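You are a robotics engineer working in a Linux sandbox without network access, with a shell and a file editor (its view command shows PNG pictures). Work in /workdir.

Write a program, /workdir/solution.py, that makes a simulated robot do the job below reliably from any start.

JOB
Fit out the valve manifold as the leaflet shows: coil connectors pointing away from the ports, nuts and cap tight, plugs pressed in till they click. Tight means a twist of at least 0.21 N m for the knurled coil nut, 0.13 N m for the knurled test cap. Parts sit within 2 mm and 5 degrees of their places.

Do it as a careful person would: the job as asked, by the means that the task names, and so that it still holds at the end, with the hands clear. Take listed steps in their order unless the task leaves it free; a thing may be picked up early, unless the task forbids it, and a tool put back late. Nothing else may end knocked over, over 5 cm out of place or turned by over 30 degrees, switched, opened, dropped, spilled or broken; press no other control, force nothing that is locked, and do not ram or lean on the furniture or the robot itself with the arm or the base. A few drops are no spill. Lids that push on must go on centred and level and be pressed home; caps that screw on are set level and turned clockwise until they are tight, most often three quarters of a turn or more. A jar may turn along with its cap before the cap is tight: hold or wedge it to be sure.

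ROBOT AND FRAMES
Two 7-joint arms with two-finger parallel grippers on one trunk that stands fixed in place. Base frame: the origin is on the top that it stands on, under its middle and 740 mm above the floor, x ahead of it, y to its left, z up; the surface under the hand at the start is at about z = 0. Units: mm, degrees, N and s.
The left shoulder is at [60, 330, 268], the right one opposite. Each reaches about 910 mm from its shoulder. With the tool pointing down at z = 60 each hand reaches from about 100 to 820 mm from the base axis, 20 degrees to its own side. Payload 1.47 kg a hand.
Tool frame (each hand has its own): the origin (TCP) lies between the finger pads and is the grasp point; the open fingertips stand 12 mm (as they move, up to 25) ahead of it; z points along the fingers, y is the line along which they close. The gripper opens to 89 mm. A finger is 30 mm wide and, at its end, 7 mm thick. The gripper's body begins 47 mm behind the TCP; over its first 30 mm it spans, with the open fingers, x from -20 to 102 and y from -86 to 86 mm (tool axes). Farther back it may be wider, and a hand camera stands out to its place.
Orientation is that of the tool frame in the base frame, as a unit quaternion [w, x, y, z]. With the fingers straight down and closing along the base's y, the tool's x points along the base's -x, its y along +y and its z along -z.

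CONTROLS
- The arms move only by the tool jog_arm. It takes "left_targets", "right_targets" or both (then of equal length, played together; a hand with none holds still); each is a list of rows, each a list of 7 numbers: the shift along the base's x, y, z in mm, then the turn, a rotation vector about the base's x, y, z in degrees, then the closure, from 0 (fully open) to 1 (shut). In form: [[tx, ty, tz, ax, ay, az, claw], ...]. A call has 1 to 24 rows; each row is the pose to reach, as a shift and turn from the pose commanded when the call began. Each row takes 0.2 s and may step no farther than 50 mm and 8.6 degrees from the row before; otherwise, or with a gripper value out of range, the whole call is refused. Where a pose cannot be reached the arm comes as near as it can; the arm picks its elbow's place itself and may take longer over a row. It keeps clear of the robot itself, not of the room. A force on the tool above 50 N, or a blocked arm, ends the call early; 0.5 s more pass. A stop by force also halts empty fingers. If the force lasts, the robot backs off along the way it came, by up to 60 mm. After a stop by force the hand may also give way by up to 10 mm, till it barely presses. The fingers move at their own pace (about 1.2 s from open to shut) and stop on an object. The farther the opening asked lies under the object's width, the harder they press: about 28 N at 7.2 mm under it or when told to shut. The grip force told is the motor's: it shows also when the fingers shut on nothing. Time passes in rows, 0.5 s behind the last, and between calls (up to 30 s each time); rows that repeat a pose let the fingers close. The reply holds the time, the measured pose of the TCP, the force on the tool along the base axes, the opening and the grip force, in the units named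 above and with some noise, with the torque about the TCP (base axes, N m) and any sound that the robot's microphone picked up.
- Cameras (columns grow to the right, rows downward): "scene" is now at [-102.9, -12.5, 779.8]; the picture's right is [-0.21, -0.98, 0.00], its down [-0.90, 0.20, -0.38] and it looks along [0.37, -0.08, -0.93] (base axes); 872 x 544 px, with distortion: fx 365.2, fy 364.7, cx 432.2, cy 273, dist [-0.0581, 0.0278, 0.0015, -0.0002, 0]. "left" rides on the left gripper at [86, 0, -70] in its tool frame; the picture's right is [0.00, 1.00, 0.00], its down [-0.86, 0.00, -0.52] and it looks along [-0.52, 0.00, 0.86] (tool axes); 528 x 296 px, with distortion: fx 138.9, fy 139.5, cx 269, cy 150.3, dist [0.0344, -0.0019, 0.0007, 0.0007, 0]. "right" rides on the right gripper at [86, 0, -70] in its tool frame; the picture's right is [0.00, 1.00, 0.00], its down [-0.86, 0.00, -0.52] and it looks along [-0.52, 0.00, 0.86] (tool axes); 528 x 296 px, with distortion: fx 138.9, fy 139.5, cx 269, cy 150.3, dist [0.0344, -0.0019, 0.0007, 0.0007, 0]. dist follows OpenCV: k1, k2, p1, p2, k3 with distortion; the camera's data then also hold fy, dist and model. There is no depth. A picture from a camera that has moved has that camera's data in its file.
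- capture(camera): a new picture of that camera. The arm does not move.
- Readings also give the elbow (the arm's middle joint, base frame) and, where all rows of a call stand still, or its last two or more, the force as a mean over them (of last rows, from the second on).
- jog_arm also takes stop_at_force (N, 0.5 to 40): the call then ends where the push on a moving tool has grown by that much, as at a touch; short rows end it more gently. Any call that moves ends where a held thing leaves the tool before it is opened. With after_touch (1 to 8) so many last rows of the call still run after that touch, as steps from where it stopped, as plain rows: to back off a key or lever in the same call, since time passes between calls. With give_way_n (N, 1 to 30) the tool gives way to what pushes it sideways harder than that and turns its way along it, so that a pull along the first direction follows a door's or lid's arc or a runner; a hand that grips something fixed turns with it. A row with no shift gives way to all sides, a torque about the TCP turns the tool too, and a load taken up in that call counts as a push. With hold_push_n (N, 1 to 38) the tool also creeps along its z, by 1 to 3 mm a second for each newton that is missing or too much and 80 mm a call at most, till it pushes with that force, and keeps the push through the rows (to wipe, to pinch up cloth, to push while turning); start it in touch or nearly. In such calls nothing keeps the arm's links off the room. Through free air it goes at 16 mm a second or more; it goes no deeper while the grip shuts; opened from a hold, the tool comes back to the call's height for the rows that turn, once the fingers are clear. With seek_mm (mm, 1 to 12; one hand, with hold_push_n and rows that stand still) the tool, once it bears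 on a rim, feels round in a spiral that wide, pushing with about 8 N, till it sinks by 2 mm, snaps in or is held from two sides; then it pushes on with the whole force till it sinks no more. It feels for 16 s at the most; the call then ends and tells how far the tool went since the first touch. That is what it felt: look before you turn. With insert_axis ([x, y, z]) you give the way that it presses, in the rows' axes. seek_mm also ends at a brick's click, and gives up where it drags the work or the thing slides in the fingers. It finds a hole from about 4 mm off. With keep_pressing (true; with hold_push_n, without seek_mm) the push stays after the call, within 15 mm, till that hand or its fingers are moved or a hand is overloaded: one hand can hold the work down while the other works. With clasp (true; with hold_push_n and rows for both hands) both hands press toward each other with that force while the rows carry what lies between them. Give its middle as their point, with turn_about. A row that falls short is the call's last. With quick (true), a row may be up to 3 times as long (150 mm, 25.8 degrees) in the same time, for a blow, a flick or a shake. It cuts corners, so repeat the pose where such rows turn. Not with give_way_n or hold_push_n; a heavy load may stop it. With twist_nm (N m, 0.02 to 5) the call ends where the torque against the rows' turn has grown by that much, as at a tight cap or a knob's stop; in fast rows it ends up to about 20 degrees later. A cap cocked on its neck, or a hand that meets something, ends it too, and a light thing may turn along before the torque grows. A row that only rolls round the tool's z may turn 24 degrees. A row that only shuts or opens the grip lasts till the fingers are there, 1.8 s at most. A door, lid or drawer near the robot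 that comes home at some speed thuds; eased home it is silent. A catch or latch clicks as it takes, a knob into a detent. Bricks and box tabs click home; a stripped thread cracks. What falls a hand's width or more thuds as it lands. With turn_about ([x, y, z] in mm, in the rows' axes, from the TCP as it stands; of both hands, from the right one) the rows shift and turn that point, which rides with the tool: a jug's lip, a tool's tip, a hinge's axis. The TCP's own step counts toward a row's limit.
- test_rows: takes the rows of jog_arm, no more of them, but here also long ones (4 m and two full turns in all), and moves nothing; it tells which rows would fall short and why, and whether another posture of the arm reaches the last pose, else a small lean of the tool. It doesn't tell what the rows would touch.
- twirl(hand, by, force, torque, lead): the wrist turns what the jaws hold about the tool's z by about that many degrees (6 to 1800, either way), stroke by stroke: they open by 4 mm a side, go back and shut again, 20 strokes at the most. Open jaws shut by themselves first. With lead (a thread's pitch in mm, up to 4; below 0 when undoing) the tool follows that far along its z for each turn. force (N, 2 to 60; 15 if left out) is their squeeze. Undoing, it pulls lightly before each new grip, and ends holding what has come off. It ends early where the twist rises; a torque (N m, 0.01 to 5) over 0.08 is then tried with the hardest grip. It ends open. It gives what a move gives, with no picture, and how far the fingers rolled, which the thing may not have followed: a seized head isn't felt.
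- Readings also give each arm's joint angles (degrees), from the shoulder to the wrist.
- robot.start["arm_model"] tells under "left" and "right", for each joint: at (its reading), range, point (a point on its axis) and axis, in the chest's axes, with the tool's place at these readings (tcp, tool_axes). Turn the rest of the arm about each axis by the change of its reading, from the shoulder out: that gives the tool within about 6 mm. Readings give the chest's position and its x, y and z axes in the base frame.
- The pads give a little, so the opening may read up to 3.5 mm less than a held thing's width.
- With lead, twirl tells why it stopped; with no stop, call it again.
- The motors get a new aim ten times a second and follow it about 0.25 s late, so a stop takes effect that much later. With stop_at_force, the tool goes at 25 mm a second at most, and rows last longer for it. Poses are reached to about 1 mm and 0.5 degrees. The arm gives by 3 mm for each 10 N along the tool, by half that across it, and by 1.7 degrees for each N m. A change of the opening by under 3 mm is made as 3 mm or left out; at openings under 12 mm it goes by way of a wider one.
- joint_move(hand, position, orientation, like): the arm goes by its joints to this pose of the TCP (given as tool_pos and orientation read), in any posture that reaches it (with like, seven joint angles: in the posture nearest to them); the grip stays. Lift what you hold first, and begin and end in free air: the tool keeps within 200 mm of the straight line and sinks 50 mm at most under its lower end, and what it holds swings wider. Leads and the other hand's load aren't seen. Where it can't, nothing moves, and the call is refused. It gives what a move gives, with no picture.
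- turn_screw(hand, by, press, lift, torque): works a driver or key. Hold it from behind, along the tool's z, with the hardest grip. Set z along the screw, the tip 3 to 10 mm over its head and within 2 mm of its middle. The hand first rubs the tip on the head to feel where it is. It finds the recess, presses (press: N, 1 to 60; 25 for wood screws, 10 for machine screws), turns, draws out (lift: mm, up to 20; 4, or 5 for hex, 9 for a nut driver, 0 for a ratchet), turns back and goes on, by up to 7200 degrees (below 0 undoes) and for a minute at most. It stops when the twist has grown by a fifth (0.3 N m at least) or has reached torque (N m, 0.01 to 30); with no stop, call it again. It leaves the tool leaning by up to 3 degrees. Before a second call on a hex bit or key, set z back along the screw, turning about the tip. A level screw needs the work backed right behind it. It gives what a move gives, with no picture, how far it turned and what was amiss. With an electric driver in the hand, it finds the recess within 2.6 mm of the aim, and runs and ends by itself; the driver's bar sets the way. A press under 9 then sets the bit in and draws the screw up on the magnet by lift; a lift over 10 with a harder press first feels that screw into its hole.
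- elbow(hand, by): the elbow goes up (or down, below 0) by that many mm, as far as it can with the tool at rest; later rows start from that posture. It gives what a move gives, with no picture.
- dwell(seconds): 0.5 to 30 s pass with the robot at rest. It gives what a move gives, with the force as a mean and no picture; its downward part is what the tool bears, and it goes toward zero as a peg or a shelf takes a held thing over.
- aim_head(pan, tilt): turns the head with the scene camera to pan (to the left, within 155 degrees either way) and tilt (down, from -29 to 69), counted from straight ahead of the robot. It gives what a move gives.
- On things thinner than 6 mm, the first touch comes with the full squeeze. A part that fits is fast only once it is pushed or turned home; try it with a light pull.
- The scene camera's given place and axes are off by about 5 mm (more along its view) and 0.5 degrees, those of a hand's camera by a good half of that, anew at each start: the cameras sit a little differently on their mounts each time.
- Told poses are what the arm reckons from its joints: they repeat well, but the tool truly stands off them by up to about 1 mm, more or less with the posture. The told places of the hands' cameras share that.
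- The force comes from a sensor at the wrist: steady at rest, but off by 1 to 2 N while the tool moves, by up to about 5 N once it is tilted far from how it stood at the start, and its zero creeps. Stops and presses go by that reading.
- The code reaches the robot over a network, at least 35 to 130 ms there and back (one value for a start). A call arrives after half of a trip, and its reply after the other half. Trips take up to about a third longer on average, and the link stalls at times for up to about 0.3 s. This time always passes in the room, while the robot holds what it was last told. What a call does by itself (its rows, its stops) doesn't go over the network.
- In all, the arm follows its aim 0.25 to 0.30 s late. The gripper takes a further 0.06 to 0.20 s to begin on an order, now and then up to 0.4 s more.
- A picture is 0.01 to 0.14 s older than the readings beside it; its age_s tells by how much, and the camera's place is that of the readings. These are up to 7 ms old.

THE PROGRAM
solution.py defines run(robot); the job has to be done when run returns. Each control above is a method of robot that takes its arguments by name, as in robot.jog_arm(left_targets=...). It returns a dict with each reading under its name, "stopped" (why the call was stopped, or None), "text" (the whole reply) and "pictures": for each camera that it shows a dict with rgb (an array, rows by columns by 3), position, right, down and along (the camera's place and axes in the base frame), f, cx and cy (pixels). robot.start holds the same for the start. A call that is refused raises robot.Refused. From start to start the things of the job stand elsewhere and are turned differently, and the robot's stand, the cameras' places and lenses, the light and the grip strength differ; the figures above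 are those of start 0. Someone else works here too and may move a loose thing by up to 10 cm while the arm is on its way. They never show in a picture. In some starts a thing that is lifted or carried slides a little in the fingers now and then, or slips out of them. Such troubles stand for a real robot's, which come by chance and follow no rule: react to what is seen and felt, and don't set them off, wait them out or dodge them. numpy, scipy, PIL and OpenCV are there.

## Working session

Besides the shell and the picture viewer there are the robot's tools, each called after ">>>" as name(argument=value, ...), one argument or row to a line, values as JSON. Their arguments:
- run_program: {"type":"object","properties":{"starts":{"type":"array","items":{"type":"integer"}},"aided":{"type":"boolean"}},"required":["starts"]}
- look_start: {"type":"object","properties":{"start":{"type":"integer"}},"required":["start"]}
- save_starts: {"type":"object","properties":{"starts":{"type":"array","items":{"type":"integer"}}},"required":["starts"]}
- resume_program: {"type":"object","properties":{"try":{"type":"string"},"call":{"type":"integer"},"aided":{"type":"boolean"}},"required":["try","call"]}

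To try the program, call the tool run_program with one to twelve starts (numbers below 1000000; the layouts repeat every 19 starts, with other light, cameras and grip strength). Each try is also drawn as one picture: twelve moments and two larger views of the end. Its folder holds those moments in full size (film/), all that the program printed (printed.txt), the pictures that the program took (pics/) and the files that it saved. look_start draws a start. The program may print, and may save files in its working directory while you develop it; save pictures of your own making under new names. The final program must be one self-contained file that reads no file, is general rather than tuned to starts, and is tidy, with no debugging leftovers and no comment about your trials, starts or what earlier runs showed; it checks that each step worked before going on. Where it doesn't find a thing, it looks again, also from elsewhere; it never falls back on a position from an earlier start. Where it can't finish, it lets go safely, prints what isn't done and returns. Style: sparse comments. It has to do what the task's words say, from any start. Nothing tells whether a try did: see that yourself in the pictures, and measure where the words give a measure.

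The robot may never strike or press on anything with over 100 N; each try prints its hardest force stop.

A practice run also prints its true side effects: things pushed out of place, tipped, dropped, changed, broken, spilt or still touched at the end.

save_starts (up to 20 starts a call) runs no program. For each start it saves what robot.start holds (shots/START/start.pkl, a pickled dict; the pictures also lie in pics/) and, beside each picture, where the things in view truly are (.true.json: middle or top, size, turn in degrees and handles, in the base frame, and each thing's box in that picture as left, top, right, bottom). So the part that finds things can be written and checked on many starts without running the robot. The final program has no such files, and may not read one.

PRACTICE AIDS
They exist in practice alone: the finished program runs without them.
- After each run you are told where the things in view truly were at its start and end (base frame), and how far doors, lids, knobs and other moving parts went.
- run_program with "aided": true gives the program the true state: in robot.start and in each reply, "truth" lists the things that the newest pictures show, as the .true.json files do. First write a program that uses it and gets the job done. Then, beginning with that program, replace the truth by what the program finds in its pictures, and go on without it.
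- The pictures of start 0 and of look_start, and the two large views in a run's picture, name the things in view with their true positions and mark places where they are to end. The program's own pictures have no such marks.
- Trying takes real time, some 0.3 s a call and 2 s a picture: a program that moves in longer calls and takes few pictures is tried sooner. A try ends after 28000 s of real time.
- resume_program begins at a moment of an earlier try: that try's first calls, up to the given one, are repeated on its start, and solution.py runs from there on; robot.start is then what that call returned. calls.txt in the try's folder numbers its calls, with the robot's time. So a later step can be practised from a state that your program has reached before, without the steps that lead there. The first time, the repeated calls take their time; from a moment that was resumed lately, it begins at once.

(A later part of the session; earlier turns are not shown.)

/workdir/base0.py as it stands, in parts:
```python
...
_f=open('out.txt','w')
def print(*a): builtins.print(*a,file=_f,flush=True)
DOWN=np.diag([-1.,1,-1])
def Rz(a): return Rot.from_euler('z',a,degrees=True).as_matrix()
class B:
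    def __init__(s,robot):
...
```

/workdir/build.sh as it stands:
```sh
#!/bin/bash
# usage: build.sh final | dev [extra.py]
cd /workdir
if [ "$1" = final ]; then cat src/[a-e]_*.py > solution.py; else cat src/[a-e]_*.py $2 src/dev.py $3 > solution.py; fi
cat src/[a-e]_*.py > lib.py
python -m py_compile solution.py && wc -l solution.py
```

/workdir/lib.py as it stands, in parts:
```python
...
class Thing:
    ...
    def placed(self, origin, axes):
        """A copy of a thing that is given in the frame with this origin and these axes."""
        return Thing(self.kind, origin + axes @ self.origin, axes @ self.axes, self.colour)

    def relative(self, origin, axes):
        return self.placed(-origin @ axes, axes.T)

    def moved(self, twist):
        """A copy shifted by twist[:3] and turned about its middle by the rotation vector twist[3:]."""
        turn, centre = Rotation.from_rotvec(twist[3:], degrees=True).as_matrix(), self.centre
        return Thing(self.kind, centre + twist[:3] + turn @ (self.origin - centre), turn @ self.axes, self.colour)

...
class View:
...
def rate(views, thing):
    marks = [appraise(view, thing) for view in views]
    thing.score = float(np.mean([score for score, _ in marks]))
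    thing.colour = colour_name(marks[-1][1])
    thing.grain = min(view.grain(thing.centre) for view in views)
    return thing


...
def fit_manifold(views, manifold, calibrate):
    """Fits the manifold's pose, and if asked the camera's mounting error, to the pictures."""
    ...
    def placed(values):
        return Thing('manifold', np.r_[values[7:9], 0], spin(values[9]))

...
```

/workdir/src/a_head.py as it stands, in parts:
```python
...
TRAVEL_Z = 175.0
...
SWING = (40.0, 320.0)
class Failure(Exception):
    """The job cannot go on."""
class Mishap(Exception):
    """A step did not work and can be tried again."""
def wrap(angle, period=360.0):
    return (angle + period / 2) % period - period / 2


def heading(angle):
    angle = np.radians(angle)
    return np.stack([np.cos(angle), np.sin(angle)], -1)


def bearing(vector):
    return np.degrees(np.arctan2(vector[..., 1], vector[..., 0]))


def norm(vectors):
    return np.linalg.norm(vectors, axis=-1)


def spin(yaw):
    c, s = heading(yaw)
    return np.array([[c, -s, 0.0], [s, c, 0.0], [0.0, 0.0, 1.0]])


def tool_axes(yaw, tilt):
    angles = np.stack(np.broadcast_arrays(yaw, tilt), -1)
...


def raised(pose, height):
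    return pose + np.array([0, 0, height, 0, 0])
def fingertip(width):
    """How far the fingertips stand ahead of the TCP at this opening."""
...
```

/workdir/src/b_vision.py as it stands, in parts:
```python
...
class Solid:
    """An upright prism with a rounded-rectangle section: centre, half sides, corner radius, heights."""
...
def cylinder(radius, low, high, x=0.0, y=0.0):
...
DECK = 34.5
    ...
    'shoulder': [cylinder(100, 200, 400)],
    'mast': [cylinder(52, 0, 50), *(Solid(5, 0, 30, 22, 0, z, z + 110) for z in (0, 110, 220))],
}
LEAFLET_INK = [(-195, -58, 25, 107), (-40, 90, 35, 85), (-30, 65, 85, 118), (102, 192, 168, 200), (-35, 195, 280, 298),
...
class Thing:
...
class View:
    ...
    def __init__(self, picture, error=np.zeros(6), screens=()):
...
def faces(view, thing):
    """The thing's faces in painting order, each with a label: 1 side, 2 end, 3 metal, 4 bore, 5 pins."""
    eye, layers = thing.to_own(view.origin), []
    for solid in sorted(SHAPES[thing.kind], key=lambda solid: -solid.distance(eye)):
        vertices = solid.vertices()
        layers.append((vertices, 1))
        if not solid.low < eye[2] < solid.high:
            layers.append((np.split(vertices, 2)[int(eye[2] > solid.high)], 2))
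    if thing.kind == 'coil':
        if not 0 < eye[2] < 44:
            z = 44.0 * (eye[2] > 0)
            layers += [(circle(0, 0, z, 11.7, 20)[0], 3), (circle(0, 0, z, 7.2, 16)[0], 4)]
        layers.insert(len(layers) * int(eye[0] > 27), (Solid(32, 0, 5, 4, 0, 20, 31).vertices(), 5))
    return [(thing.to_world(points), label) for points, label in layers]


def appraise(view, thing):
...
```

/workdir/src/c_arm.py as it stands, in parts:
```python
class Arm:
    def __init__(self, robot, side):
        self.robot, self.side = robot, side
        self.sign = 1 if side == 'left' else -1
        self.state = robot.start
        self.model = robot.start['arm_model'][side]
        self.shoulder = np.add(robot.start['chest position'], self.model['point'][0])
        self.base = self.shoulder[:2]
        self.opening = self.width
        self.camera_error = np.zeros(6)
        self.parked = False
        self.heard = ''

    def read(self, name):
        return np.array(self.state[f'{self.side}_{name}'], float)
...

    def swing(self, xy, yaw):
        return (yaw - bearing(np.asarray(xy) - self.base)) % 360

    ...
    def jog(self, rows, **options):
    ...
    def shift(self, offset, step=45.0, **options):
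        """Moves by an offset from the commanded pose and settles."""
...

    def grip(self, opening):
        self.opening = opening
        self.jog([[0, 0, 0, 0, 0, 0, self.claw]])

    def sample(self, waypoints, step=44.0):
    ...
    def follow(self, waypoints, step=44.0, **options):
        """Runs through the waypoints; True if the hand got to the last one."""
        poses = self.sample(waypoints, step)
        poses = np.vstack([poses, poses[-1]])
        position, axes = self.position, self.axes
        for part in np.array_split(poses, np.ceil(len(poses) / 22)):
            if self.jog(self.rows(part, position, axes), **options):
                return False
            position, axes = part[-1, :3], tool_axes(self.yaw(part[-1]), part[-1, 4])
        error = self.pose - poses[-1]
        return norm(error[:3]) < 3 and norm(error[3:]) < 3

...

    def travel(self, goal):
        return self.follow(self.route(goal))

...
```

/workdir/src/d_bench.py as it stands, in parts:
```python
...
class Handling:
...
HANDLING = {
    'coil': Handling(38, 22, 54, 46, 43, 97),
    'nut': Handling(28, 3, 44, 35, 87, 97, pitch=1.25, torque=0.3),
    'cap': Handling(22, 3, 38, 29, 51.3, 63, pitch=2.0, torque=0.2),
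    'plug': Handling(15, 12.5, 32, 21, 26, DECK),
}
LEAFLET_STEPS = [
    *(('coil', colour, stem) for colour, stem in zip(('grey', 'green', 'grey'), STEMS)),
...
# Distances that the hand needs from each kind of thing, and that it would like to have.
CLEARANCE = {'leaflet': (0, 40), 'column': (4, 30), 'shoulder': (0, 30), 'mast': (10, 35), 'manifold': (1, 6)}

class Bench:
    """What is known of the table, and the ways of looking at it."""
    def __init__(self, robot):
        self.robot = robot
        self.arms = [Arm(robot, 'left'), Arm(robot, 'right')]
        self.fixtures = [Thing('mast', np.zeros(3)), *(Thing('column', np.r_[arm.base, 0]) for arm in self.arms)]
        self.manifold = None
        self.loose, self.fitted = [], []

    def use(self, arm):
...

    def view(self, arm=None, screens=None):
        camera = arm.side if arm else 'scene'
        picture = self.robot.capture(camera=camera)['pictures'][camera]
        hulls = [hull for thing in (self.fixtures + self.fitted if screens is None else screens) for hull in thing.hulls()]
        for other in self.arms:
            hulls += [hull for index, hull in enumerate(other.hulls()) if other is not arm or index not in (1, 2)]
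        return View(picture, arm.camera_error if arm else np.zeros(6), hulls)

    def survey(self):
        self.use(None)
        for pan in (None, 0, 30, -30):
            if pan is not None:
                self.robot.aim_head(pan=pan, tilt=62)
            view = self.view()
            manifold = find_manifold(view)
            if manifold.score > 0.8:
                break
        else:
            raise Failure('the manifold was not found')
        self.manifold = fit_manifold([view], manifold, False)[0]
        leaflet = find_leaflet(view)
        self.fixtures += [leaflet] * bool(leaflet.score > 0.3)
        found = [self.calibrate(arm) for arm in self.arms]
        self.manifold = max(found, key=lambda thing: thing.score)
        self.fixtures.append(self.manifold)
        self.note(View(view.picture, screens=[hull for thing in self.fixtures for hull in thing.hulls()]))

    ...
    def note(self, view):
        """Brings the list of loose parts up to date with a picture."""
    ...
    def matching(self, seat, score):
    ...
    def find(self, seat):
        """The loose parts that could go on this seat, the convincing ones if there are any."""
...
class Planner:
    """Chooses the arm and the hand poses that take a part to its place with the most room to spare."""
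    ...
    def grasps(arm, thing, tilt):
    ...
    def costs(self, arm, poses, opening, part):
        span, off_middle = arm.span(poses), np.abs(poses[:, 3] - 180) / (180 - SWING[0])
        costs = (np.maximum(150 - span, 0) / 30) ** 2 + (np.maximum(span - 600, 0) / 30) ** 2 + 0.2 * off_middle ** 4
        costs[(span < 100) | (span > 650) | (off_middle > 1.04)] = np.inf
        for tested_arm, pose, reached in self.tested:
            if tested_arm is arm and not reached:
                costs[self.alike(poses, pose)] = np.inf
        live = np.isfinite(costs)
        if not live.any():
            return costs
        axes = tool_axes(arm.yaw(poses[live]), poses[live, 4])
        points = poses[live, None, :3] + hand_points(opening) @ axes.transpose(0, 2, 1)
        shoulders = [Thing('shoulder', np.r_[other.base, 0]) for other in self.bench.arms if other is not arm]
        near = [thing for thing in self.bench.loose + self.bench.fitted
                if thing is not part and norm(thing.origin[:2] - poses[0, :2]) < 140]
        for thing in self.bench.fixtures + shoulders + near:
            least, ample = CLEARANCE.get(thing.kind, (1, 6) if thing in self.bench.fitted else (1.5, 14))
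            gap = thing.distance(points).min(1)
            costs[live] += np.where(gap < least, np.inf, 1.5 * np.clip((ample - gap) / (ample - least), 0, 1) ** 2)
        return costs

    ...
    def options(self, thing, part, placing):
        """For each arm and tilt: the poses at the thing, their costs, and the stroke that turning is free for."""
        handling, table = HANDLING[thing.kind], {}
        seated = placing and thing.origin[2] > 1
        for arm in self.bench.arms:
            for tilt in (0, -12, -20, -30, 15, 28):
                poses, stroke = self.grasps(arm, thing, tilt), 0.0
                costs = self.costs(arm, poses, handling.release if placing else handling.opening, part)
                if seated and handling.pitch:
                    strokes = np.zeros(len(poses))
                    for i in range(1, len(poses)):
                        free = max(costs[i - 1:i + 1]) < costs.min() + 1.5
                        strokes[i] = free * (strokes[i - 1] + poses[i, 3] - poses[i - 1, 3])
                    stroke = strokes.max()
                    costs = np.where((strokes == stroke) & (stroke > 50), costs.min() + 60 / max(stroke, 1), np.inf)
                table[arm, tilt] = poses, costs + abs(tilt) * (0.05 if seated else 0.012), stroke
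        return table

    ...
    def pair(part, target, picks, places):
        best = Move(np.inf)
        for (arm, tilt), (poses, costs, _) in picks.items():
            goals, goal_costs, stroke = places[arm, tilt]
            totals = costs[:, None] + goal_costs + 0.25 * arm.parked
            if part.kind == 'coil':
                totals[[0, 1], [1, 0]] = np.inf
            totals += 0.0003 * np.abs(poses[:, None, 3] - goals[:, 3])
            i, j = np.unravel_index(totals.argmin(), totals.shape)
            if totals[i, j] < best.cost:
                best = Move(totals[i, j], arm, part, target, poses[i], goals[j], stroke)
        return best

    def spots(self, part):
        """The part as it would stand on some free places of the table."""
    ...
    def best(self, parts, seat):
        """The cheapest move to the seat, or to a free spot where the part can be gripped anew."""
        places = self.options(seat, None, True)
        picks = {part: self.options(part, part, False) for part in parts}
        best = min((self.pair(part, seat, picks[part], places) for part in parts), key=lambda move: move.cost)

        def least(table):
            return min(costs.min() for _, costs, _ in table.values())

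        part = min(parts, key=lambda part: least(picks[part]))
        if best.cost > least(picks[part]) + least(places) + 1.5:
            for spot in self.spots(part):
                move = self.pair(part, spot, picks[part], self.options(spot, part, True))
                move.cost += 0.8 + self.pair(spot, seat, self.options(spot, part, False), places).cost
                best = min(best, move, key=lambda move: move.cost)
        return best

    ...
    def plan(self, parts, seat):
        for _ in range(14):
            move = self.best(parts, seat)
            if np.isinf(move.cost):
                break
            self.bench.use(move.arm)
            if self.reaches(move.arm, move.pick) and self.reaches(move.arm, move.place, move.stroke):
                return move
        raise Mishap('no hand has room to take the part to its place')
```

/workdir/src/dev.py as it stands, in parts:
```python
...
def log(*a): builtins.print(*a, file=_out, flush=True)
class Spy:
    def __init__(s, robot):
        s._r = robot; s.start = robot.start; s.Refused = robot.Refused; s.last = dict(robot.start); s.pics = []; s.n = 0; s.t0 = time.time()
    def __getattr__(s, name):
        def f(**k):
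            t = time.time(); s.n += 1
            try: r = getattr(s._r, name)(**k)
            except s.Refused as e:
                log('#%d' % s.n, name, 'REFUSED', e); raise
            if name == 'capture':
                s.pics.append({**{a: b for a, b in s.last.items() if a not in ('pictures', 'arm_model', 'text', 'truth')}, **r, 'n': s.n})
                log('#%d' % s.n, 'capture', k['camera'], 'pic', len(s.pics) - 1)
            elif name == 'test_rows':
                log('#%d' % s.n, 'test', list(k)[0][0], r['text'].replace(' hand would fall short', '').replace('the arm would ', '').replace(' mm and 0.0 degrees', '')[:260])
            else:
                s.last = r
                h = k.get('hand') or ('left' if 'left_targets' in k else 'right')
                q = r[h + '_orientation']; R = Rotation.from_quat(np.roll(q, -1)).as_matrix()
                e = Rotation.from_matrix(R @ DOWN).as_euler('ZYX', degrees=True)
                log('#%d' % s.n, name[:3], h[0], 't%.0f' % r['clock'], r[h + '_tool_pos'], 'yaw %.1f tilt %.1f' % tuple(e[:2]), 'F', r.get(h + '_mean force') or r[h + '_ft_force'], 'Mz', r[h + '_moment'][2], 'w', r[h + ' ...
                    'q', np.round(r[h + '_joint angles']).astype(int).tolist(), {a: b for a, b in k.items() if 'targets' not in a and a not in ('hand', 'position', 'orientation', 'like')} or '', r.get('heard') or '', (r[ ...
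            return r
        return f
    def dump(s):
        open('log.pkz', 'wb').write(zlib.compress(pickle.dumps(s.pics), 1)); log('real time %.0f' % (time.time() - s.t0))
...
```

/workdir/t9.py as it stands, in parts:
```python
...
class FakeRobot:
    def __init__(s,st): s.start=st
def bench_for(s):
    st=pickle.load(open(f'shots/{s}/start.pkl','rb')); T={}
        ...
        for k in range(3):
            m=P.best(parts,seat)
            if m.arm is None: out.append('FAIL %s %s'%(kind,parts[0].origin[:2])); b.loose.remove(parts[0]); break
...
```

```bash
cd /workdir; python - <<'E'
p='src/b_vision.py'; s=open(p).read()
s=s.replace("""    'mast': [cylinder(52, 0, 50), *(Solid(5, 0, 30, 22, 0, z, z + 110) for z in (0, 110, 220))],
""","""    'mast': [cylinder(50, 0, 48), cylinder(42, 48, 70), Solid(35, 0, 37, 25, 0, 65, 110), Solid(-45, 0, 45, 27, 0, 65, 135),
             *(cylinder(24, z, z + 110, -z / 8) for z in (110, 220, 330))],
""")
open(p,'w').write(s)
p='src/d_bench.py'; s=open(p).read()
s=s.replace("'plug': Handling(15, 12.5, 32, 21, 26, DECK)","'plug': Handling(15, 12.5, 32, 19, 26, DECK)")
s=s.replace("'mast': (10, 35), 'manifold': (1, 6)}","'mast': (3, 25), 'manifold': (1, 6)}")
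s=s.replace("""        self.fixtures = [Thing('mast', np.zeros(3)), *(Thing('column', np.r_[arm.base, 0]) for arm in self.arms)]
""","""        self.mast = Thing('mast', np.zeros(3), spin(robot.start['head pan, tilt'][0]))
        self.fixtures = [self.mast, *(Thing('column', np.r_[arm.base, 0]) for arm in self.arms)]
""")
s=s.replace("""    def view(self, arm=None, screens=None):""","""    def pan(self, angle):
        if abs(angle - self.mast.yaw) > 10:
            self.robot.aim_head(pan=float(angle), tilt=64)
            self.mast.axes = spin(angle)

    def make_room(self, part):
        \"\"\"Turns the bracket under the head's mast away from a part that lies close to it.\"\"\"
        if norm(part.origin[:2]) < 170:
            direction = bearing(part.origin)
            self.pan(direction - np.copysign(90, direction))

    def view(self, arm=None, screens=None):""")
s=s.replace("""        for pan in (None, 0, 30, -30):
            if pan is not None:
                self.robot.aim_head(pan=pan, tilt=62)
            view""","""        for pan in (self.mast.yaw, 0, 30, -30):
            self.pan(pan)
            view""")
s=s.replace("""        self.use(None)
        yield self.view()
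""","""        self.use(None)
        for pan in (0, 50, -50):
            self.pan(pan)
            yield self.view()
""")
s=s.replace("""        if thing.kind == 'coil':
            yaws = thing.yaw + np.array([0.0, 180.0])
        else:
            yaws = bearing(thing.origin[:2] - arm.base) + np.linspace(*SWING, 21)
        pinch = np.array([-0.15 * tilt, 0, fingertip(handling.width)])
        height = handling.fingertips + (15 - abs(pinch[0])) * abs(heading(tilt)[1])
        positions = thing.origin + [0, 0, height] - tool_axes(yaws, tilt) @ pinch
""","""        yaws, heights = bearing(thing.origin[:2] - arm.base) + np.linspace(*SWING, 21), np.full(21, handling.fingertips)
        if thing.kind == 'coil':
            yaws, heights = thing.yaw + np.array([0, 180, 90, 270]), np.repeat([handling.fingertips, OVER_CONNECTOR], 2)
        pinch = np.array([-0.15 * tilt, 0, fingertip(handling.width)])
        heights = heights + (15 - abs(pinch[0])) * abs(heading(tilt)[1])
        positions = thing.origin + np.outer(heights, [0, 0, 1]) - tool_axes(yaws, tilt) @ pinch
""")
s=s.replace("""LEAFLET_STEPS = [""","""OVER_CONNECTOR = 38.0
LEAFLET_STEPS = [""")
s=s.replace("(1, 6) if thing in self.bench.fitted","(0.5, 4) if thing in self.bench.fitted")
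s=s.replace("""                table[arm, tilt] = poses, costs + abs(tilt) * (0.05 if seated else 0.012), stroke
""","""                if thing.kind == 'coil':
                    costs[2:] += np.inf if seated or abs(tilt) > 15 else 0.5 + 0.04 * abs(tilt)
                lean = (0.15 if handling.pitch else 0.06) if seated else 0.012
                table[arm, tilt] = poses, costs + lean * abs(tilt), stroke
""")
s=s.replace("""                totals[[0, 1], [1, 0]] = np.inf
""","""                totals[~np.eye(4, dtype=bool)] = np.inf
""")
s=s.replace("least(places) + 1.5:","least(places) + 1.1:")
s=s.replace("""        for _ in range(14):
            move = self.best(parts, seat)
""","""        self.bench.make_room(parts[0])
        for _ in range(14):
            move = self.best(parts, seat)
""")
open(p,'w').write(s)
p='t9.py'; s=open(p).read()
s=s.replace("def __init__(s,st): s.start=st","def __init__(s,st): s.start=st\n    def aim_head(s,**k): pass")
s=s.replace("            m=P.best(parts,seat)","            b.make_room(parts[0]); m=P.best(parts,seat)")
open(p,'w').write(s)
E
./build.sh final; (python t9.py 0 2 4 6 8 10 12 14 16 18 > v/p0.txt 2>&1 & python t9.py 1 3 5 7 9 11 13 15 17 > v/p1.txt 2>&1; wait); cat v/p0.txt v/p1.txt | sed -E 's/ (co|nu|ca|pl)[LR]0\/[0-9]+>[0-9]+(~[0-9]+)?:0\.[0-9]/ ./g'
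```

```text
974 solution.py
0 . coL-12/141>238:1.2 . . . . . *plR-20/179>180:1.8 . . plR-12/180>305:1.5 . 33s
2 coL-12/161>54:1.6 . . . . . . . . . . 26s
4 *coL-12/195>161:1.6 . *coL-30/109>250:1.9 . . . . . . . . plR-12/68>291:1.5 . 27s
6 coL0/320>170:1.1 . *coL-30/265>225:1.7 . . *nuL-30/180>180:2.5 . . caL-12/221>220~68:3.3 plL28/122>64:2.4 plL-12/235>180:4.1 plL15/123>38:2.2 plL15/137>52:1.5 29s
8 coR-12/135>307:1.3 . . . . . . . . . . 23s
10 . coR0/138>309:1.0 . *nuR-20/153>152:1.6 . . *nuR-12/180>180:1.4 . *caR-20/96>124:1.9 . . . . . 43s
12 . . . . . . . . . plL15/137>250:1.6 . 21s
14 . . *coR0/92>241:2.3 . *nuR-30/192>193:3.3 . . . . . . . . 35s
16 coR15/228>112:1.5 *coL28/172>248:2.2 . . . . . . . . . . 27s
18 . . . . . . . . . . . 21s
1 . . . . *nuR-30/232>180:3.1 . . . . plR-12/180>249:1.6 *plR-20/180>180:1.7 . . 41s
3 . . . . . . . *plL-30/277>235:2.4 . . . . 31s
5 . . . . . . . . . . *plR-20/180>180:1.9 . 28s
7 . . . . . . . . . . . 20s
9 . . . . . . caR0/194>166~98:1.1 . . . plR-12/180>249:1.5 19s
11 . . . . *nuR-30/180>180:2.9 . . . . . . . 28s
13 . . none . . . caL0/250>264~112:1.3 plR0/96>96:1.1 . . . 19s
15 . . . *nuL-12/249>235:1.4 . nuL0/236>320~280:1.1 . . . . . . 32s
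17 . *coL-30/239>226:2.1 . . . . . . . . . . 26s
```

```bash
cd /workdir; python - <<'E'
p='src/d_bench.py'; s=open(p).read()
s=s.replace("self.bench.make_room(parts[0])","self.bench.make_room(min(parts, key=lambda part: norm(part.origin)))")
open(p,'w').write(s)
p='src/c_arm.py'; s=open(p).read()
s=s.replace("""        self.heard = ''
""","""        self.heard = ''
        self.held = None
""",1)
s=s.replace("""    def grip(self, opening):
        self.opening = opening
        self.jog([[0, 0, 0, 0, 0, 0, self.claw]])
""","""    def turn(self, angle, offset=(0, 0, 0), pivot=None, step=23.5, **options):
        \"\"\"Shifts by the offset, then turns about the upright line through the TCP or through the pivot.\"\"\"
        if pivot is not None:
            step, options['turn_about'] = min(step, 8.2), [*(pivot - self.position[:2] - offset[:2]), 0]
        angles = np.linspace(0, angle, int(np.ceil(abs(angle) / step)) + 1)
        return self.jog([[*offset, 0, 0, turn, self.claw] for turn in [*angles, angle]], **options)

    def grip(self, opening):
        if opening != self.opening:
            self.opening = opening
            self.jog([[0, 0, 0, 0, 0, 0, self.claw]])
""")
s=s.replace("""    def travel(self, goal):""","""    def rise(self):
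        if self.position[2] < TRAVEL_Z - 5:
            self.shift([0, 0, TRAVEL_Z - self.position[2]])

    def travel(self, goal):""")
open(p,'w').write(s)
E
cat > src/e_job.py <<'E'


class Fitter:
    def __init__(self, robot):
        self.bench = Bench(robot)
        self.planner = Planner(self.bench)

    def approach(self, seat):
        """Looks down on a part for the seat and plans its move from what is seen there."""
        move = self.planner.plan(self.bench.find(seat), seat)
        move.arm.grip(HANDLING[seat.kind].opening)
        move.arm.travel(raised(move.pick, TRAVEL_Z - move.pick[2]))
        self.bench.note(self.bench.view(move.arm))
        near = [part for part in self.bench.matching(seat, 0) if norm(part.origin - move.part.origin) < 25]
        if not near:
            raise Mishap('the part is not where it was seen')
        return self.planner.plan(near, seat)

    def grasp(self, move):
        arm, handling = move.arm, HANDLING[move.part.kind]
        arm.grip(handling.opening)
        if not arm.travel(raised(move.pick, 45)):
            self.planner.tested.insert(0, (arm, move.pick, False))
            raise Mishap('the hand did not get over the part')
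        view = self.bench.view(arm)
        self.bench.loose.remove(move.part)
        part = rate([view], fit([view], move.part, (5.0, 3.0, 1.5, 1.5)))
        print('hover', part.kind, part.colour, part.score, part.origin, part.yaw, part.origin - move.part.origin)
        if part.score < 0.45 or norm(part.origin - move.part.origin) > 6 or part.colour != move.part.colour:
            raise Mishap('the part is not where it was seen')
        pose = self.aim(arm, move.pick, move.part.relative(*arm.frame(move.pick)), part)
        if not arm.follow([raised(pose, 30), pose], stop_at_force=6):
            raise Mishap('the hand met something on its way down')
        arm.grip(0)
        if abs(arm.width - handling.width) > 3:
            raise Mishap('the fingers did not close on the part')
        arm.held = part.relative(arm.position, arm.axes)
        arm.held.origin[1] = 0
        print('held', arm.held.origin)
        self.bench.view(arm)

    @staticmethod
    def aim(arm, pose, held, target):
        """The pose near this one at which the held thing stands on the target."""
        yaw = arm.yaw(pose)
        if target.kind == 'coil':
            yaw += wrap(target.yaw - held.placed(*arm.frame(pose)).yaw)
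        position = target.origin - tool_axes(yaw, pose[4]) @ held.origin
        return np.r_[position, arm.swing(position[:2], yaw), pose[4]]

    @staticmethod
    def check_grip(arm):
        if abs(arm.width - HANDLING[arm.held.kind].width) > 5:
            arm.held = None
            raise Mishap('the part slipped out of the fingers')

    def carry(self, arm, pose):
        arrived = arm.travel(pose)
        self.check_grip(arm)
        if not arrived:
            raise Mishap('the hand did not get to its place')

    @staticmethod
    def release(arm):
        arm.grip(HANDLING[arm.held.kind].release)
        arm.held = None
        arm.rise()

    def set_down(self, arm, pose, spot):
        goal = self.aim(arm, pose, arm.held, spot)
        self.carry(arm, raised(goal, 20))
        self.bench.view(arm)
        arm.shift([0, 0, -26], stop_at_force=4)
        self.release(arm)
        self.bench.loose.append(Thing(spot.kind, spot.origin, spot.axes, spot.colour, 1.0, 1.0))

    def install(self, move):
        arm, seat, handling = move.arm, move.target, HANDLING[move.part.kind]
        lift = handling.entry - handling.seat + 15
        self.carry(arm, raised(self.aim(arm, move.place, arm.held, seat), lift))
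        manifold = self.bench.manifold
        view = self.bench.view(arm, [*self.bench.fitted, arm.held.placed(arm.position, arm.axes)])
        seen = fit_manifold([view], manifold, False)[0]
        near_seat = seat.relative(manifold.origin, manifold.axes).placed(seen.origin, seen.axes)
        print('seat', seen.score, near_seat.origin - seat.origin, seen.yaw - manifold.yaw)
        if seen.score > 30 and norm(near_seat.origin - seat.origin) < 2.5:
            seat = Thing(seat.kind, near_seat.origin, seat.axes)
        goal = self.aim(arm, move.place, arm.held, seat)
        arm.follow([raised(goal, lift - 8), raised(goal, -3)], stop_at_force=10 if seat.kind == 'coil' else 6)
        self.check_grip(arm)
        print('touch', arm.position - goal[:3])
        if handling.pitch:
            self.screw(arm, goal, seat, move.stroke)
        elif seat.kind == 'plug':
            self.press(arm, goal)
        else:
            self.slide(arm, goal)
        self.release(arm)
        self.bench.fitted.append(move.target)
        self.bench.view(arm)

    def seek(self, arm):
        """Feels around for the opening that the part has missed."""
        arm.jog([[0, 0, 0, 0, 0, 0, arm.claw]] * 3, hold_push_n=10, seek_mm=5, insert_axis=[0, 0, -1])
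        self.check_grip(arm)
        arm.shift([0, 0, 0.3 * np.clip(arm.force[2], 0, 12)])

    @staticmethod
    def is_fast(arm):
        """Tries the part with a light pull."""
        force = arm.force[2]
        pull = 2.5 + 0.3 * force
        arm.shift([0, 0, pull])
        fast = arm.force[2] < -3.5
        arm.shift([0, 0, -2.5])
        return fast

    def slide(self, arm, goal):
        if arm.position[2] > goal[2] + 12:
            self.seek(arm)
            arm.shift([0, 0, goal[2] - 3 - arm.position[2]], stop_at_force=10)
        if arm.position[2] > goal[2] + 12:
            raise Mishap('the coil did not go down over its stem')

    def press(self, arm, goal):
        arm.heard = ''
        if arm.position[2] > goal[2] + 5:
            self.seek(arm)
        pushed = 0.0
        while pushed < 24 and arm.force[2] < (14 if 'snap' in arm.heard else 30):
            arm.shift([0, 0, -3], step=1)
            pushed += 3
        arm.shift([0, 0, 0.36 * arm.force[2]])
        if 'snap' not in arm.heard and not self.is_fast(arm):
            raise Mishap('the plug did not click home')

    def screw(self, arm, goal, seat, stroke):
        handling, axis = HANDLING[seat.kind], seat.origin[:2]
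        pivot = axis if abs(goal[4]) > 1 else None
        stroke = stroke if pivot is None else min(stroke, 170)
        top, turned = arm.position[2], min(stroke, 170)
        arm.turn(-turned, np.array([0, 0, -1.2]), arm.held.placed(arm.position, arm.axes).origin[:2])
        if not self.is_fast(arm):
            print('NOT FAST')
        grip = self.planner.grasps(arm, seat, goal[4])[0]
        grip = seat.relative(*arm.frame(grip))
        snug = False
        for _ in range(40):
            arm.grip(handling.release)
            pose = self.aim(arm, arm.pose, grip, seat)
            pose[2] = max(pose[2], top - handling.pitch * (turned + stroke / 2) / 360) + 0.5
            start = min(goal[3], pose[3] + 60) if snug else goal[3]
            arm.turn(start - pose[3], pose[:3] - arm.position, pivot)
            arm.grip(0)
            self.check_grip(arm)
            if snug:
                stopped = arm.turn(-min(stroke, 60), np.zeros(3), pivot, step=3, twist_nm=handling.torque)
            else:
                stopped = arm.turn(-stroke, np.zeros(3), pivot, twist_nm=0.08)
            turned += start - arm.pose[3]
            if snug and stopped:
                print('tight', turned, top - goal[2], arm.position[2] - goal[2])
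                return
            snug = bool(stopped)
        raise Failure('it does not get tight')

    def recover(self):
        for arm in self.bench.arms:
            if arm.parked:
                continue
            if arm.held is None:
                arm.grip(max(arm.opening, arm.width + 6, 30))
            arm.rise()
            if arm.held is not None:
                part = arm.held.placed(arm.position, arm.axes)
                spot = self.planner.spots(part)[0]
                self.set_down(arm, np.r_[spot.origin, arm.pose[3:]], spot.moved(np.r_[0, 0, 0, 0, 0, part.yaw]))
            self.bench.note(self.bench.view(arm))

    def fit(self, kind, colour, place):
        manifold = self.bench.manifold
        seat = Thing(kind, np.r_[place, HANDLING[kind].seat], colour=colour).placed(manifold.origin, manifold.axes)
        for _ in range(8):
            try:
                move = self.approach(seat)
                print('move', kind, colour, move.arm.side, round(move.cost, 2), move.pick, move.place, move.stroke, move.target is seat)
                self.grasp(move)
                if move.target is seat:
                    return self.install(move)
                self.set_down(move.arm, move.place, move.target)
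            except Mishap as mishap:
                trouble = mishap
                print('MISHAP', mishap)
                self.recover()
        raise Failure(trouble)


def run(robot):
    fitter, steps = Fitter(robot), list(LEAFLET_STEPS)
    try:
        fitter.bench.survey()
        while steps:
            fitter.fit(*steps[0])
            steps.pop(0)
    except (Failure, Mishap) as failure:
        print(f'Stopped because {failure}. Not done:', ', '.join(f'{colour} {kind}' for kind, colour, _ in steps))
    fitter.bench.use(None)
E
python - <<'E'
p='/workdir/src/c_arm.py'; s=open(p).read()
s=s.replace("""    def swing(self, xy, yaw):""","""    def frame(self, pose):
        return pose[:3], tool_axes(self.yaw(pose), pose[4])

    def swing(self, xy, yaw):""")
s=s.replace("position, axes = part[-1, :3], tool_axes(self.yaw(part[-1]), part[-1, 4])","position, axes = self.frame(part[-1])")
open(p,'w').write(s)
p='/workdir/src/dev.py'; s=open(p).read()
s=s.replace("class Spy:","""def print(*a):
    log('>>', *a)
    if str(a[0]).startswith(('MISHAP', 'Stopped', 'NOT')): builtins.print(*a)
class Spy:""")
s=s.replace("""                log('#%d' % s.n, 'capture', k['camera'], 'pic', len(s.pics) - 1)
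""","""                log('#%d' % s.n, 'capture', k['camera'], 'pic', len(s.pics) - 1)
                if 'truth' in r and k['camera'] != 'scene':
                    P = np.array(s.last[k['camera'] + '_tool_pos'])
                    for t in r['truth']:
                        if norm(P[:2] - t['centre'][:2]) < 30 and 'manifold' not in t['name']: log('   truth', t['name'], t['centre'], 'rel', t['centre'] - P, 'yaw', t['yaw'], 'tilt', t['tilt'], t['foot_top_z'])
            elif name == 'aim_head':
                log('#%d' % s.n, 'head', k)
""")
s=s.replace("'orientation', 'like')}","'orientation', 'like', 'turn_about')}")
open(p,'w').write(s)
E
./build.sh dev
```

```text
1244 solution.py
```

>>> run_program(
  starts=[0,7],
  aided=true,
)

```text
start 0: the program ran to its end; ended at 1189 s after 552 calls; force stops 0; side effects: none; picture: runs/018_start0/film.png
truly, at the start (base frame, mm): solenoid coil middle [294.0, 136.0, 22.0], turned 17.0 degrees; solenoid coil middle [99.0, 155.0, 22.0], turned 155.0 degrees; solenoid coil middle [291.0, 238.0, 22.0], turned -46.0 degrees; knurled coil nut middle [229.0, 130.0, 8.0], turned -145.0 degrees; knurled coil nut middle [319.0, -258.0, 8.0], turned -179.0 degrees; knurled coil nut middle [420.0, -47.0, 8.0], turned 40.0 degrees; knurled test cap middle [160.0, 66.0, 10.0], turned 12.0 degrees; port plug middle [189.0, -341.0, 12.0], turned 144.0 degrees; port plug middle [370.0, -229.0, 12.0], turned -57.0 degrees; port plug middle [168.0, -222.0, 12.0], turned 148.0 degrees; port plug middle [158.0, -118.0, 12.0], turned 162.0 degrees; leaflet middle [582.0, -68.0, 133.0], turned -87.0 degrees; valve manifold middle [265.0, -50.0, 50.0], turned -90.0 degrees; insulating tape middle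 [600.0, -600.0, 10.0], turned -90.0 degrees; box of nitrile gloves middle [620.0, 480.0, 33.0], turned -84.0 degrees
truly, at the end (base frame, mm): solenoid coil middle [298.0, -112.0, 65.0], turned -91.0 degrees; solenoid coil middle [298.0, -49.0, 65.0], turned -90.0 degrees; solenoid coil middle [299.0, 12.0, 65.0], turned -91.0 degrees; knurled coil nut middle [289.0, -50.0, 95.0], turned -94.0 degrees; knurled coil nut middle [290.0, 12.0, 95.0], turned -178.0 degrees; knurled coil nut middle [288.0, -112.0, 95.0], turned -103.0 degrees; knurled test cap middle [231.0, -49.0, 61.0], turned 1.0 degrees; port plug middle [232.0, 25.0, 38.0], turned -147.0 degrees; port plug middle [231.0, -10.0, 38.0], turned -14.0 degrees; port plug middle [230.0, -123.0, 38.0], turned -95.0 degrees; port plug middle [231.0, -88.0, 38.0], turned 151.0 degrees; insulating tape middle [600.0, -600.0, 10.0], turned -90.0 degrees; box of nitrile gloves middle [620.0, 480.0, 33.0], turned -84.0 degrees
MISHAP the part is not where it was seen
NOT FAST

start 7: the program ran to its end; ended at 1201 s after 577 calls; force stops 0; side effects: none; picture: runs/018_start7/film.png
truly, at the start (base frame, mm): solenoid coil middle [90.0, -94.0, 22.0], turned -92.0 degrees; solenoid coil middle [441.0, 79.0, 22.0], turned 1.0 degrees; solenoid coil middle [365.0, 125.0, 22.0], turned -48.0 degrees; knurled coil nut middle [324.0, -538.0, 8.0], turned 150.0 degrees; knurled coil nut middle [387.0, -161.0, 8.0], turned -95.0 degrees; knurled coil nut middle [426.0, -260.0, 8.0], turned -115.0 degrees; knurled test cap middle [331.0, 209.0, 10.0], turned 129.0 degrees; port plug middle [160.0, -142.0, 12.0], turned -65.0 degrees; port plug middle [386.0, -353.0, 12.0], turned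 -116.0 degrees; port plug middle [295.0, -309.0, 12.0], turned 62.0 degrees; port plug middle [59.0, -159.0, 12.0], turned -166.0 degrees; leaflet middle [577.0, -182.0, 133.0], turned -93.0 degrees; valve manifold middle [265.0, -150.0, 50.0], turned -90.0 degrees
truly, at the end (base frame, mm): solenoid coil middle [300.0, -210.0, 65.0], turned -90.0 degrees; solenoid coil middle [300.0, -148.0, 65.0], turned -91.0 degrees; solenoid coil middle [300.0, -86.0, 65.0], turned -91.0 degrees; knurled coil nut middle [290.0, -86.0, 95.0], turned -52.0 degrees; knurled coil nut middle [290.0, -148.0, 95.0], turned 15.0 degrees; knurled coil nut middle [290.0, -210.0, 95.0], turned -114.0 degrees; knurled test cap middle [232.0, -148.0, 61.0], turned 16.0 degrees; port plug middle [232.0, -74.0, 38.0], turned -72.0 degrees; port plug middle [232.0, -109.0, 38.0], turned -60.0 degrees; port plug middle [232.0, -187.0, 38.0], turned 98.0 degrees; port plug middle [232.0, -222.0, 38.0], turned -100.0 degrees; insulating tape middle [600.0, -700.0, 10.0], turned -90.0 degrees
MISHAP the part is not where it was seen
NOT FAST
NOT FAST
MISHAP no hand has room to take the part to its place
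```

```bash
cd /workdir; grep -E '^>>|truth|real time' runs/018_start0/out.txt | cut -c1-190 | head -120
```

```text
   truth solenoid coil [294.0, 136.0, 22.0] rel [  -0.9   11.9 -153.6] yaw 17.0 tilt 0 [0.0, 44.0]
>> move coil grey right 0.04 [296.5 128.3  46.1 224.6   0. ] [290.5  12.5  89.1 123.6   0. ] 0.0 True
>> hover coil grey 0.0 [293.9 121.9   0. ] 111.92762524986956 [-2.7 -6.4  0. ]
>> MISHAP the part is not where it was seen
   truth solenoid coil [291.0, 238.0, 22.0] rel [   6.6    6.  -153.1] yaw -46.0 tilt 0 [0.0, 44.0]
>> move coil grey right 0.01 [283.8 232.2  46.1 154.    0. ] [290.5  12.5  89.1 123.6   0. ] 0.0 True
   truth solenoid coil [291.0, 238.0, 22.0] rel [  6.7   6.  -68.7] yaw -46.0 tilt 0 [0.0, 44.0]
>> hover coil grey 0.8106959758767427 [283.6 232.2   0. ] 44.21537338224137 [-0.2  0.   0. ]
>> held [-0.2  0.  46.3]
   truth solenoid coil [290.0, 239.0, 22.0] rel [  6.5   6.7 -24.3] yaw -46.0 tilt 0 [0.0, 44.0]
   truth solenoid coil [300.0, 13.0, 134.0] rel [  9.4   0.  -24.4] yaw -91.0 tilt 0 [112.0, 156.0]
>> seat 74.0 [ 3.2 -0.6  0. ] 0.005187882219324924
>> touch [ 0.4 -0.4  0. ]
   truth solenoid coil [300.0, 12.0, 65.0] rel [  10.2    0.2 -106.9] yaw -90.0 tilt 0 [43.0, 87.0]
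   truth solenoid coil [99.0, 155.0, 22.0] rel [  -3.2   -8.4 -152.8] yaw 155.0 tilt 0 [0.0, 44.0]
>> move coil green left 0.93 [100.3 161.5  48.7 140.2 -12. ] [293.4 -49.5  91.7 238.1 -12. ] 0.0 True
   truth solenoid coil [99.0, 155.0, 22.0] rel [ -1.7  -6.7 -72.3] yaw 155.0 tilt 0 [0.0, 44.0]
>> hover coil green 0.7862009966289841 [101.8 164.4   0. ] -114.10930687040846 [ 0.1 -0.   0. ]
>> held [ 6.4  0.  48.2]
   truth solenoid coil [98.0, 156.0, 22.0] rel [ -2.3  -5.1 -26.5] yaw 156.0 tilt 0 [0.0, 44.0]
   truth solenoid coil [300.0, -50.0, 134.0] rel [  6.4   0.2 -26.1] yaw -90.0 tilt 1 [112.0, 156.0]
>> seat 55.0 [ 2.7 -1.9  0. ] -0.6155029515622409
>> touch [ 0.3 -0.7  0.1]
   truth solenoid coil [301.0, -50.0, 65.0] rel [   7.    -0.9 -107.9] yaw -90.0 tilt 0 [43.0, 87.0]
   truth solenoid coil [370.0, 108.0, 22.0] rel [   2.6   10.4 -152.2] yaw -3.0 tilt 0 [0.0, 44.0]
>> move coil grey left 0.12 [368.9  98.7  46.1 122.3   0. ] [ 289.8 -111.5   89.1   62.2    0. ] 0.0 True
   truth solenoid coil [370.0, 108.0, 22.0] rel [  0.9   9.5 -70.1] yaw -3.0 tilt 0 [0.0, 44.0]
>> hover coil grey 0.8175228444173288 [368.7  98.8   0. ] 86.11160024069065 [-0.2  0.   0. ]
>> held [ 0.3  0.  45.6]
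   truth solenoid coil [369.0, 108.0, 22.0] rel [  0.5   8.9 -23.6] yaw -4.0 tilt 0 [0.0, 44.0]
   truth solenoid coil [299.0, -112.0, 134.0] rel [  8.7   0.  -23.7] yaw -90.0 tilt 0 [112.0, 156.0]
>> seat 54.0 [-2.3 -2.2  0. ] -0.5984753002257801
>> touch [ 1.6 -0.9  0.3]
   truth solenoid coil [300.0, -112.0, 65.0] rel [  10.1   -0.8 -106.7] yaw -90.0 tilt 0 [43.0, 87.0]
   truth knurled coil nut [319.0, -258.0, 8.0] rel [   1.2    6.4 -167.1] yaw -179.0 tilt 0 [0.0, 16.0]
>> move nut grey left 0.28 [ 317.9 -258.    27.8  236.     0. ] [290.5  12.5 114.8 320.    0. ] 280.0 True
   truth knurled coil nut [319.0, -258.0, 8.0] rel [  1.3  -0.1 -64.7] yaw -179.0 tilt 0 [0.0, 16.0]
>> hover nut grey 0.8381826310532636 [ 317.8 -258.1    0. ] 0.0 [-0.1 -0.2  0. ]
>> held [-0.3  0.  27.7]
   truth knurled coil nut [319.0, -258.0, 8.0] rel [  0.9   0.4 -19.7] yaw -179.0 tilt 0 [0.0, 16.0]
   truth solenoid coil [300.0, 12.0, 65.0] rel [  9.7  -1.4 -75.1] yaw -90.0 tilt 0 [43.0, 87.0]
   truth knurled coil nut [290.0, 15.0, 120.0] rel [ -0.3   1.6 -20.1] yaw -83.0 tilt 0 [112.0, 129.0]
>> seat 49.0 [-2.8  1.8  0. ] 1.0288836798511836
>> touch [ 0.3 -1.  10. ]
>> tight 2269.638311073022 10.000528818532118 1.9005288185321092
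   truth solenoid coil [300.0, 12.0, 65.0] rel [   8.2   -0.1 -110.1] yaw -90.0 tilt 0 [43.0, 87.0]
   truth knurled coil nut [291.0, 12.0, 95.0] rel [ -0.8  -0.1 -80.1] yaw -178.0 tilt 0 [87.0, 103.0]
   truth knurled coil nut [229.0, 130.0, 8.0] rel [   0.2   -0.7 -167. ] yaw -145.0 tilt 0 [0.0, 16.0]
>> move nut grey left 0.28 [227.8 130.2  27.8 236.    0. ] [290.2 -49.5 114.8 320.    0. ] 280.0 True
   truth knurled coil nut [229.0, 130.0, 8.0] rel [  1.7  -0.4 -64.9] yaw -145.0 tilt 0 [0.0, 16.0]
>> hover nut grey 0.8137483465460879 [227.4 130.3   0. ] 0.0 [-0.4  0.1  0. ]
>> held [-0.6  0.  28.1]
   truth knurled coil nut [229.0, 130.0, 8.0] rel [  1.1   0.2 -20.1] yaw -145.0 tilt 0 [0.0, 16.0]
   truth solenoid coil [300.0, -49.0, 65.0] rel [ 10.5  -0.5 -74.4] yaw -90.0 tilt 0 [43.0, 87.0]
   truth knurled coil nut [290.0, -47.0, 119.0] rel [  0.5   1.5 -20.4] yaw -70.0 tilt 1 [111.0, 128.0]
>> seat 54.0 [-1.9  3.9  0. ] 1.0767987291750374
>> touch [ 0.1 -0.3  9.5]
>> tight 2191.1030200926025 9.502161279345259 2.002161279345259
   truth solenoid coil [300.0, -49.0, 65.0] rel [   9.4    0.6 -109.6] yaw -90.0 tilt 0 [43.0, 87.0]
   truth knurled coil nut [291.0, -49.0, 95.0] rel [  0.4   0.6 -79.6] yaw -94.0 tilt 0 [87.0, 103.0]
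   truth knurled coil nut [420.0, -47.0, 8.0] rel [  -0.5    2.5 -166.4] yaw 40.0 tilt 0 [0.0, 16.0]
>> move nut grey left 0.42 [419.4 -46.3  27.8  68.    0. ] [ 289.8 -111.5  114.8  320.     0. ] 280.0 True
   truth knurled coil nut [420.0, -47.0, 8.0] rel [  0.8  -1.4 -65.1] yaw 40.0 tilt 0 [0.0, 16.0]
>> hover nut grey 0.8448964561647352 [419.5 -46.2   0. ] 0.0 [0.1 0.2 0. ]
>> held [-0.8  0.  28.1]
   truth knurled coil nut [420.0, -46.0, 8.0] rel [  1.1   0.6 -20.1] yaw 40.0 tilt 0 [0.0, 16.0]
   truth solenoid coil [300.0, -111.0, 65.0] rel [ 10.1  -0.2 -74.4] yaw -90.0 tilt 0 [43.0, 87.0]
   truth knurled coil nut [290.0, -112.0, 116.0] rel [  0.1  -1.2 -23.4] yaw -89.0 tilt 1 [108.0, 124.0]
>> seat 40.0 [-2.9 -0.4  0. ] -1.9163439454663063
>> touch [ 1.5  0.2 10.9]
>> tight 8074.5257222218115 10.903178850530225 0.003178850530218824
   truth solenoid coil [298.0, -112.0, 65.0] rel [   8.9   -0.1 -110.3] yaw -91.0 tilt 0 [43.0, 87.0]
   truth knurled coil nut [289.0, -112.0, 95.0] rel [ -0.1  -0.1 -80.3] yaw -103.0 tilt 0 [87.0, 103.0]
   truth knurled test cap [160.0, 66.0, 10.0] rel [   2.    -0.6 -164.6] yaw 12.0 tilt 0 [0.0, 19.0]
>> move cap yellow left 0.63 [158.6  66.3  28.  236.    0. ] [232.2 -49.2  79.3 292.    0. ] 98.0 True
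   truth knurled test cap [160.0, 66.0, 10.0] rel [  1.3  -0.7 -63.3] yaw 12.0 tilt 0 [0.0, 19.0]
>> hover cap yellow 0.7699571629845569 [158.1  66.6   0. ] 0.0 [-0.5  0.3  0. ]
>> held [-0.1  0.  27.6]
   truth knurled test cap [160.0, 66.0, 10.0] rel [  2.    0.  -17.6] yaw 13.0 tilt 0 [0.0, 19.0]
   truth knurled test cap [233.0, -47.0, 85.0] rel [  0.8   1.7 -21.1] yaw 77.0 tilt 0 [75.0, 94.0]
>> seat 35.0 [-1.9  2.2  0. ] 0.564508487536456
>> touch [ 0.4 -0.5 14.7]
>> NOT FAST
>> tight 1522.7857274648536 14.7012951345434 6.401295134543403
   truth knurled test cap [231.0, -49.0, 61.0] rel [  -0.9   -0.5 -114.1] yaw 1.0 tilt 0 [51.0, 70.0]
   truth port plug [189.0, -341.0, 12.0] rel [  -3.2   -1.4 -162.6] yaw 144.0 tilt 0 [0.0, 23.0]
>> move plug red right 1.53 [ 195.1 -339.8   41.1  180.   -20. ] [221.8 155.4  41.1 180.  -20. ] 0.0 False
   truth port plug [189.0, -341.0, 12.0] rel [ -6.2  -1.1 -74.8] yaw 144.0 tilt 0 [0.0, 23.0]
>> hover plug red 0.7612154156415694 [ 188.7 -339.4   -0. ] 0.0 [-0.7  0.   0. ]
>> held [ 9.   0.  39.9]
   truth port plug [189.0, -339.0, 12.0] rel [ -4.8   0.9 -28.6] yaw 144.0 tilt 0 [0.0, 23.0]
   truth port plug [220.0, 150.0, 29.0] rel [ -2.1  -4.6 -31.5] yaw -142.0 tilt 0 [18.0, 41.0]
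   truth port plug [221.0, 150.0, 12.0] rel [   1.1   -0.4 -163.5] yaw -142.0 tilt 0 [0.0, 23.0]
>> move plug red right 0.25 [220.4 151.5  37.5 138.    0. ] [232.5  24.8  63.5 138.    0. ] 0.0 True
   truth port plug [221.0, 150.0, 12.0] rel [  0.8  -1.3 -70.3] yaw -142.0 tilt 0 [0.0, 23.0]
>> hover plug red 0.8172585812744912 [220.8 151.6   0. ] 0.0 [0.4 0.1 0. ]
>> held [ 0.2  0.  37.4]
   truth port plug [220.0, 151.0, 12.0] rel [ -0.6  -0.6 -25.4] yaw -141.0 tilt 0 [0.0, 23.0]
   truth port plug [232.0, 24.0, 58.0] rel [ -0.5  -0.5 -28.6] yaw -147.0 tilt 0 [46.0, 69.0]
>> seat 41.0 [0.6 0.2 0. ] -0.09030303386506655
>> touch [-0.2  0.7 10.6]
   truth port plug [232.0, 25.0, 38.0] rel [  -0.3    0.9 -136.5] yaw -147.0 tilt 0 [26.0, 49.0]
   truth port plug [370.0, -229.0, 12.0] rel [   2.1   -1.4 -163.2] yaw -57.0 tilt 0 [0.0, 23.0]
>> move plug blue right 0.4 [ 369.7 -228.3   37.5  124.     0. ] [232.4 -10.2  63.5 124.    0. ] 0.0 True
   truth port plug [370.0, -229.0, 12.0] rel [ -0.3  -0.5 -71.2] yaw -57.0 tilt 0 [0.0, 23.0]
>> hover plug blue 0.8061639694686703 [ 369.8 -228.1    0. ] 0.0 [0.2 0.1 0. ]
>> held [ 0.5  0.  37. ]
   truth port plug [371.0, -228.0, 12.0] rel [  1.5  -0.2 -25. ] yaw -57.0 tilt 0 [0.0, 23.0]
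   truth port plug [234.0, -10.0, 61.0] rel [  1.9  -0.1 -25.1] yaw -14.0 tilt 0 [49.0, 72.0]
>> seat 17.0 [ 0.3 -0.3  0. ] -0.07659762510858625
>> touch [-0.7  0.2  8. ]
   truth port plug [231.0, -10.0, 38.0] rel [   0.9    0.6 -136.7] yaw -14.0 tilt 0 [26.0, 49.0]
   truth port plug [158.0, -118.0, 12.0] rel [  -1.7   -1.5 -162.8] yaw 162.0 tilt 0 [0.0, 23.0]
>> move plug yellow right 0.4 [ 158.  -116.4   37.5  124.     0. ] [232.  -88.2  63.5 124.    0. ] 0.0 True
   truth port plug [158.0, -118.0, 12.0] rel [ -0.4  -1.1 -71.2] yaw 162.0 tilt 0 [0.0, 23.0]
>> hover plug yellow 0.7559693331184895 [ 158.2 -116.4    0. ] 0.0 [0.2 0.  0. ]
>> held [ 0.1  0.  37.1]
   truth port plug [158.0, -116.0, 12.0] rel [  0.    0.7 -25.1] yaw 162.0 tilt 0 [0.0, 23.0]
   truth port plug [231.0, -88.0, 61.0] rel [ -0.8  -0.4 -25.8] yaw 151.0 tilt 1 [50.0, 73.0]
>> seat 18.0 [-0.4 -1.1  0. ] 1.0718109756840781
```

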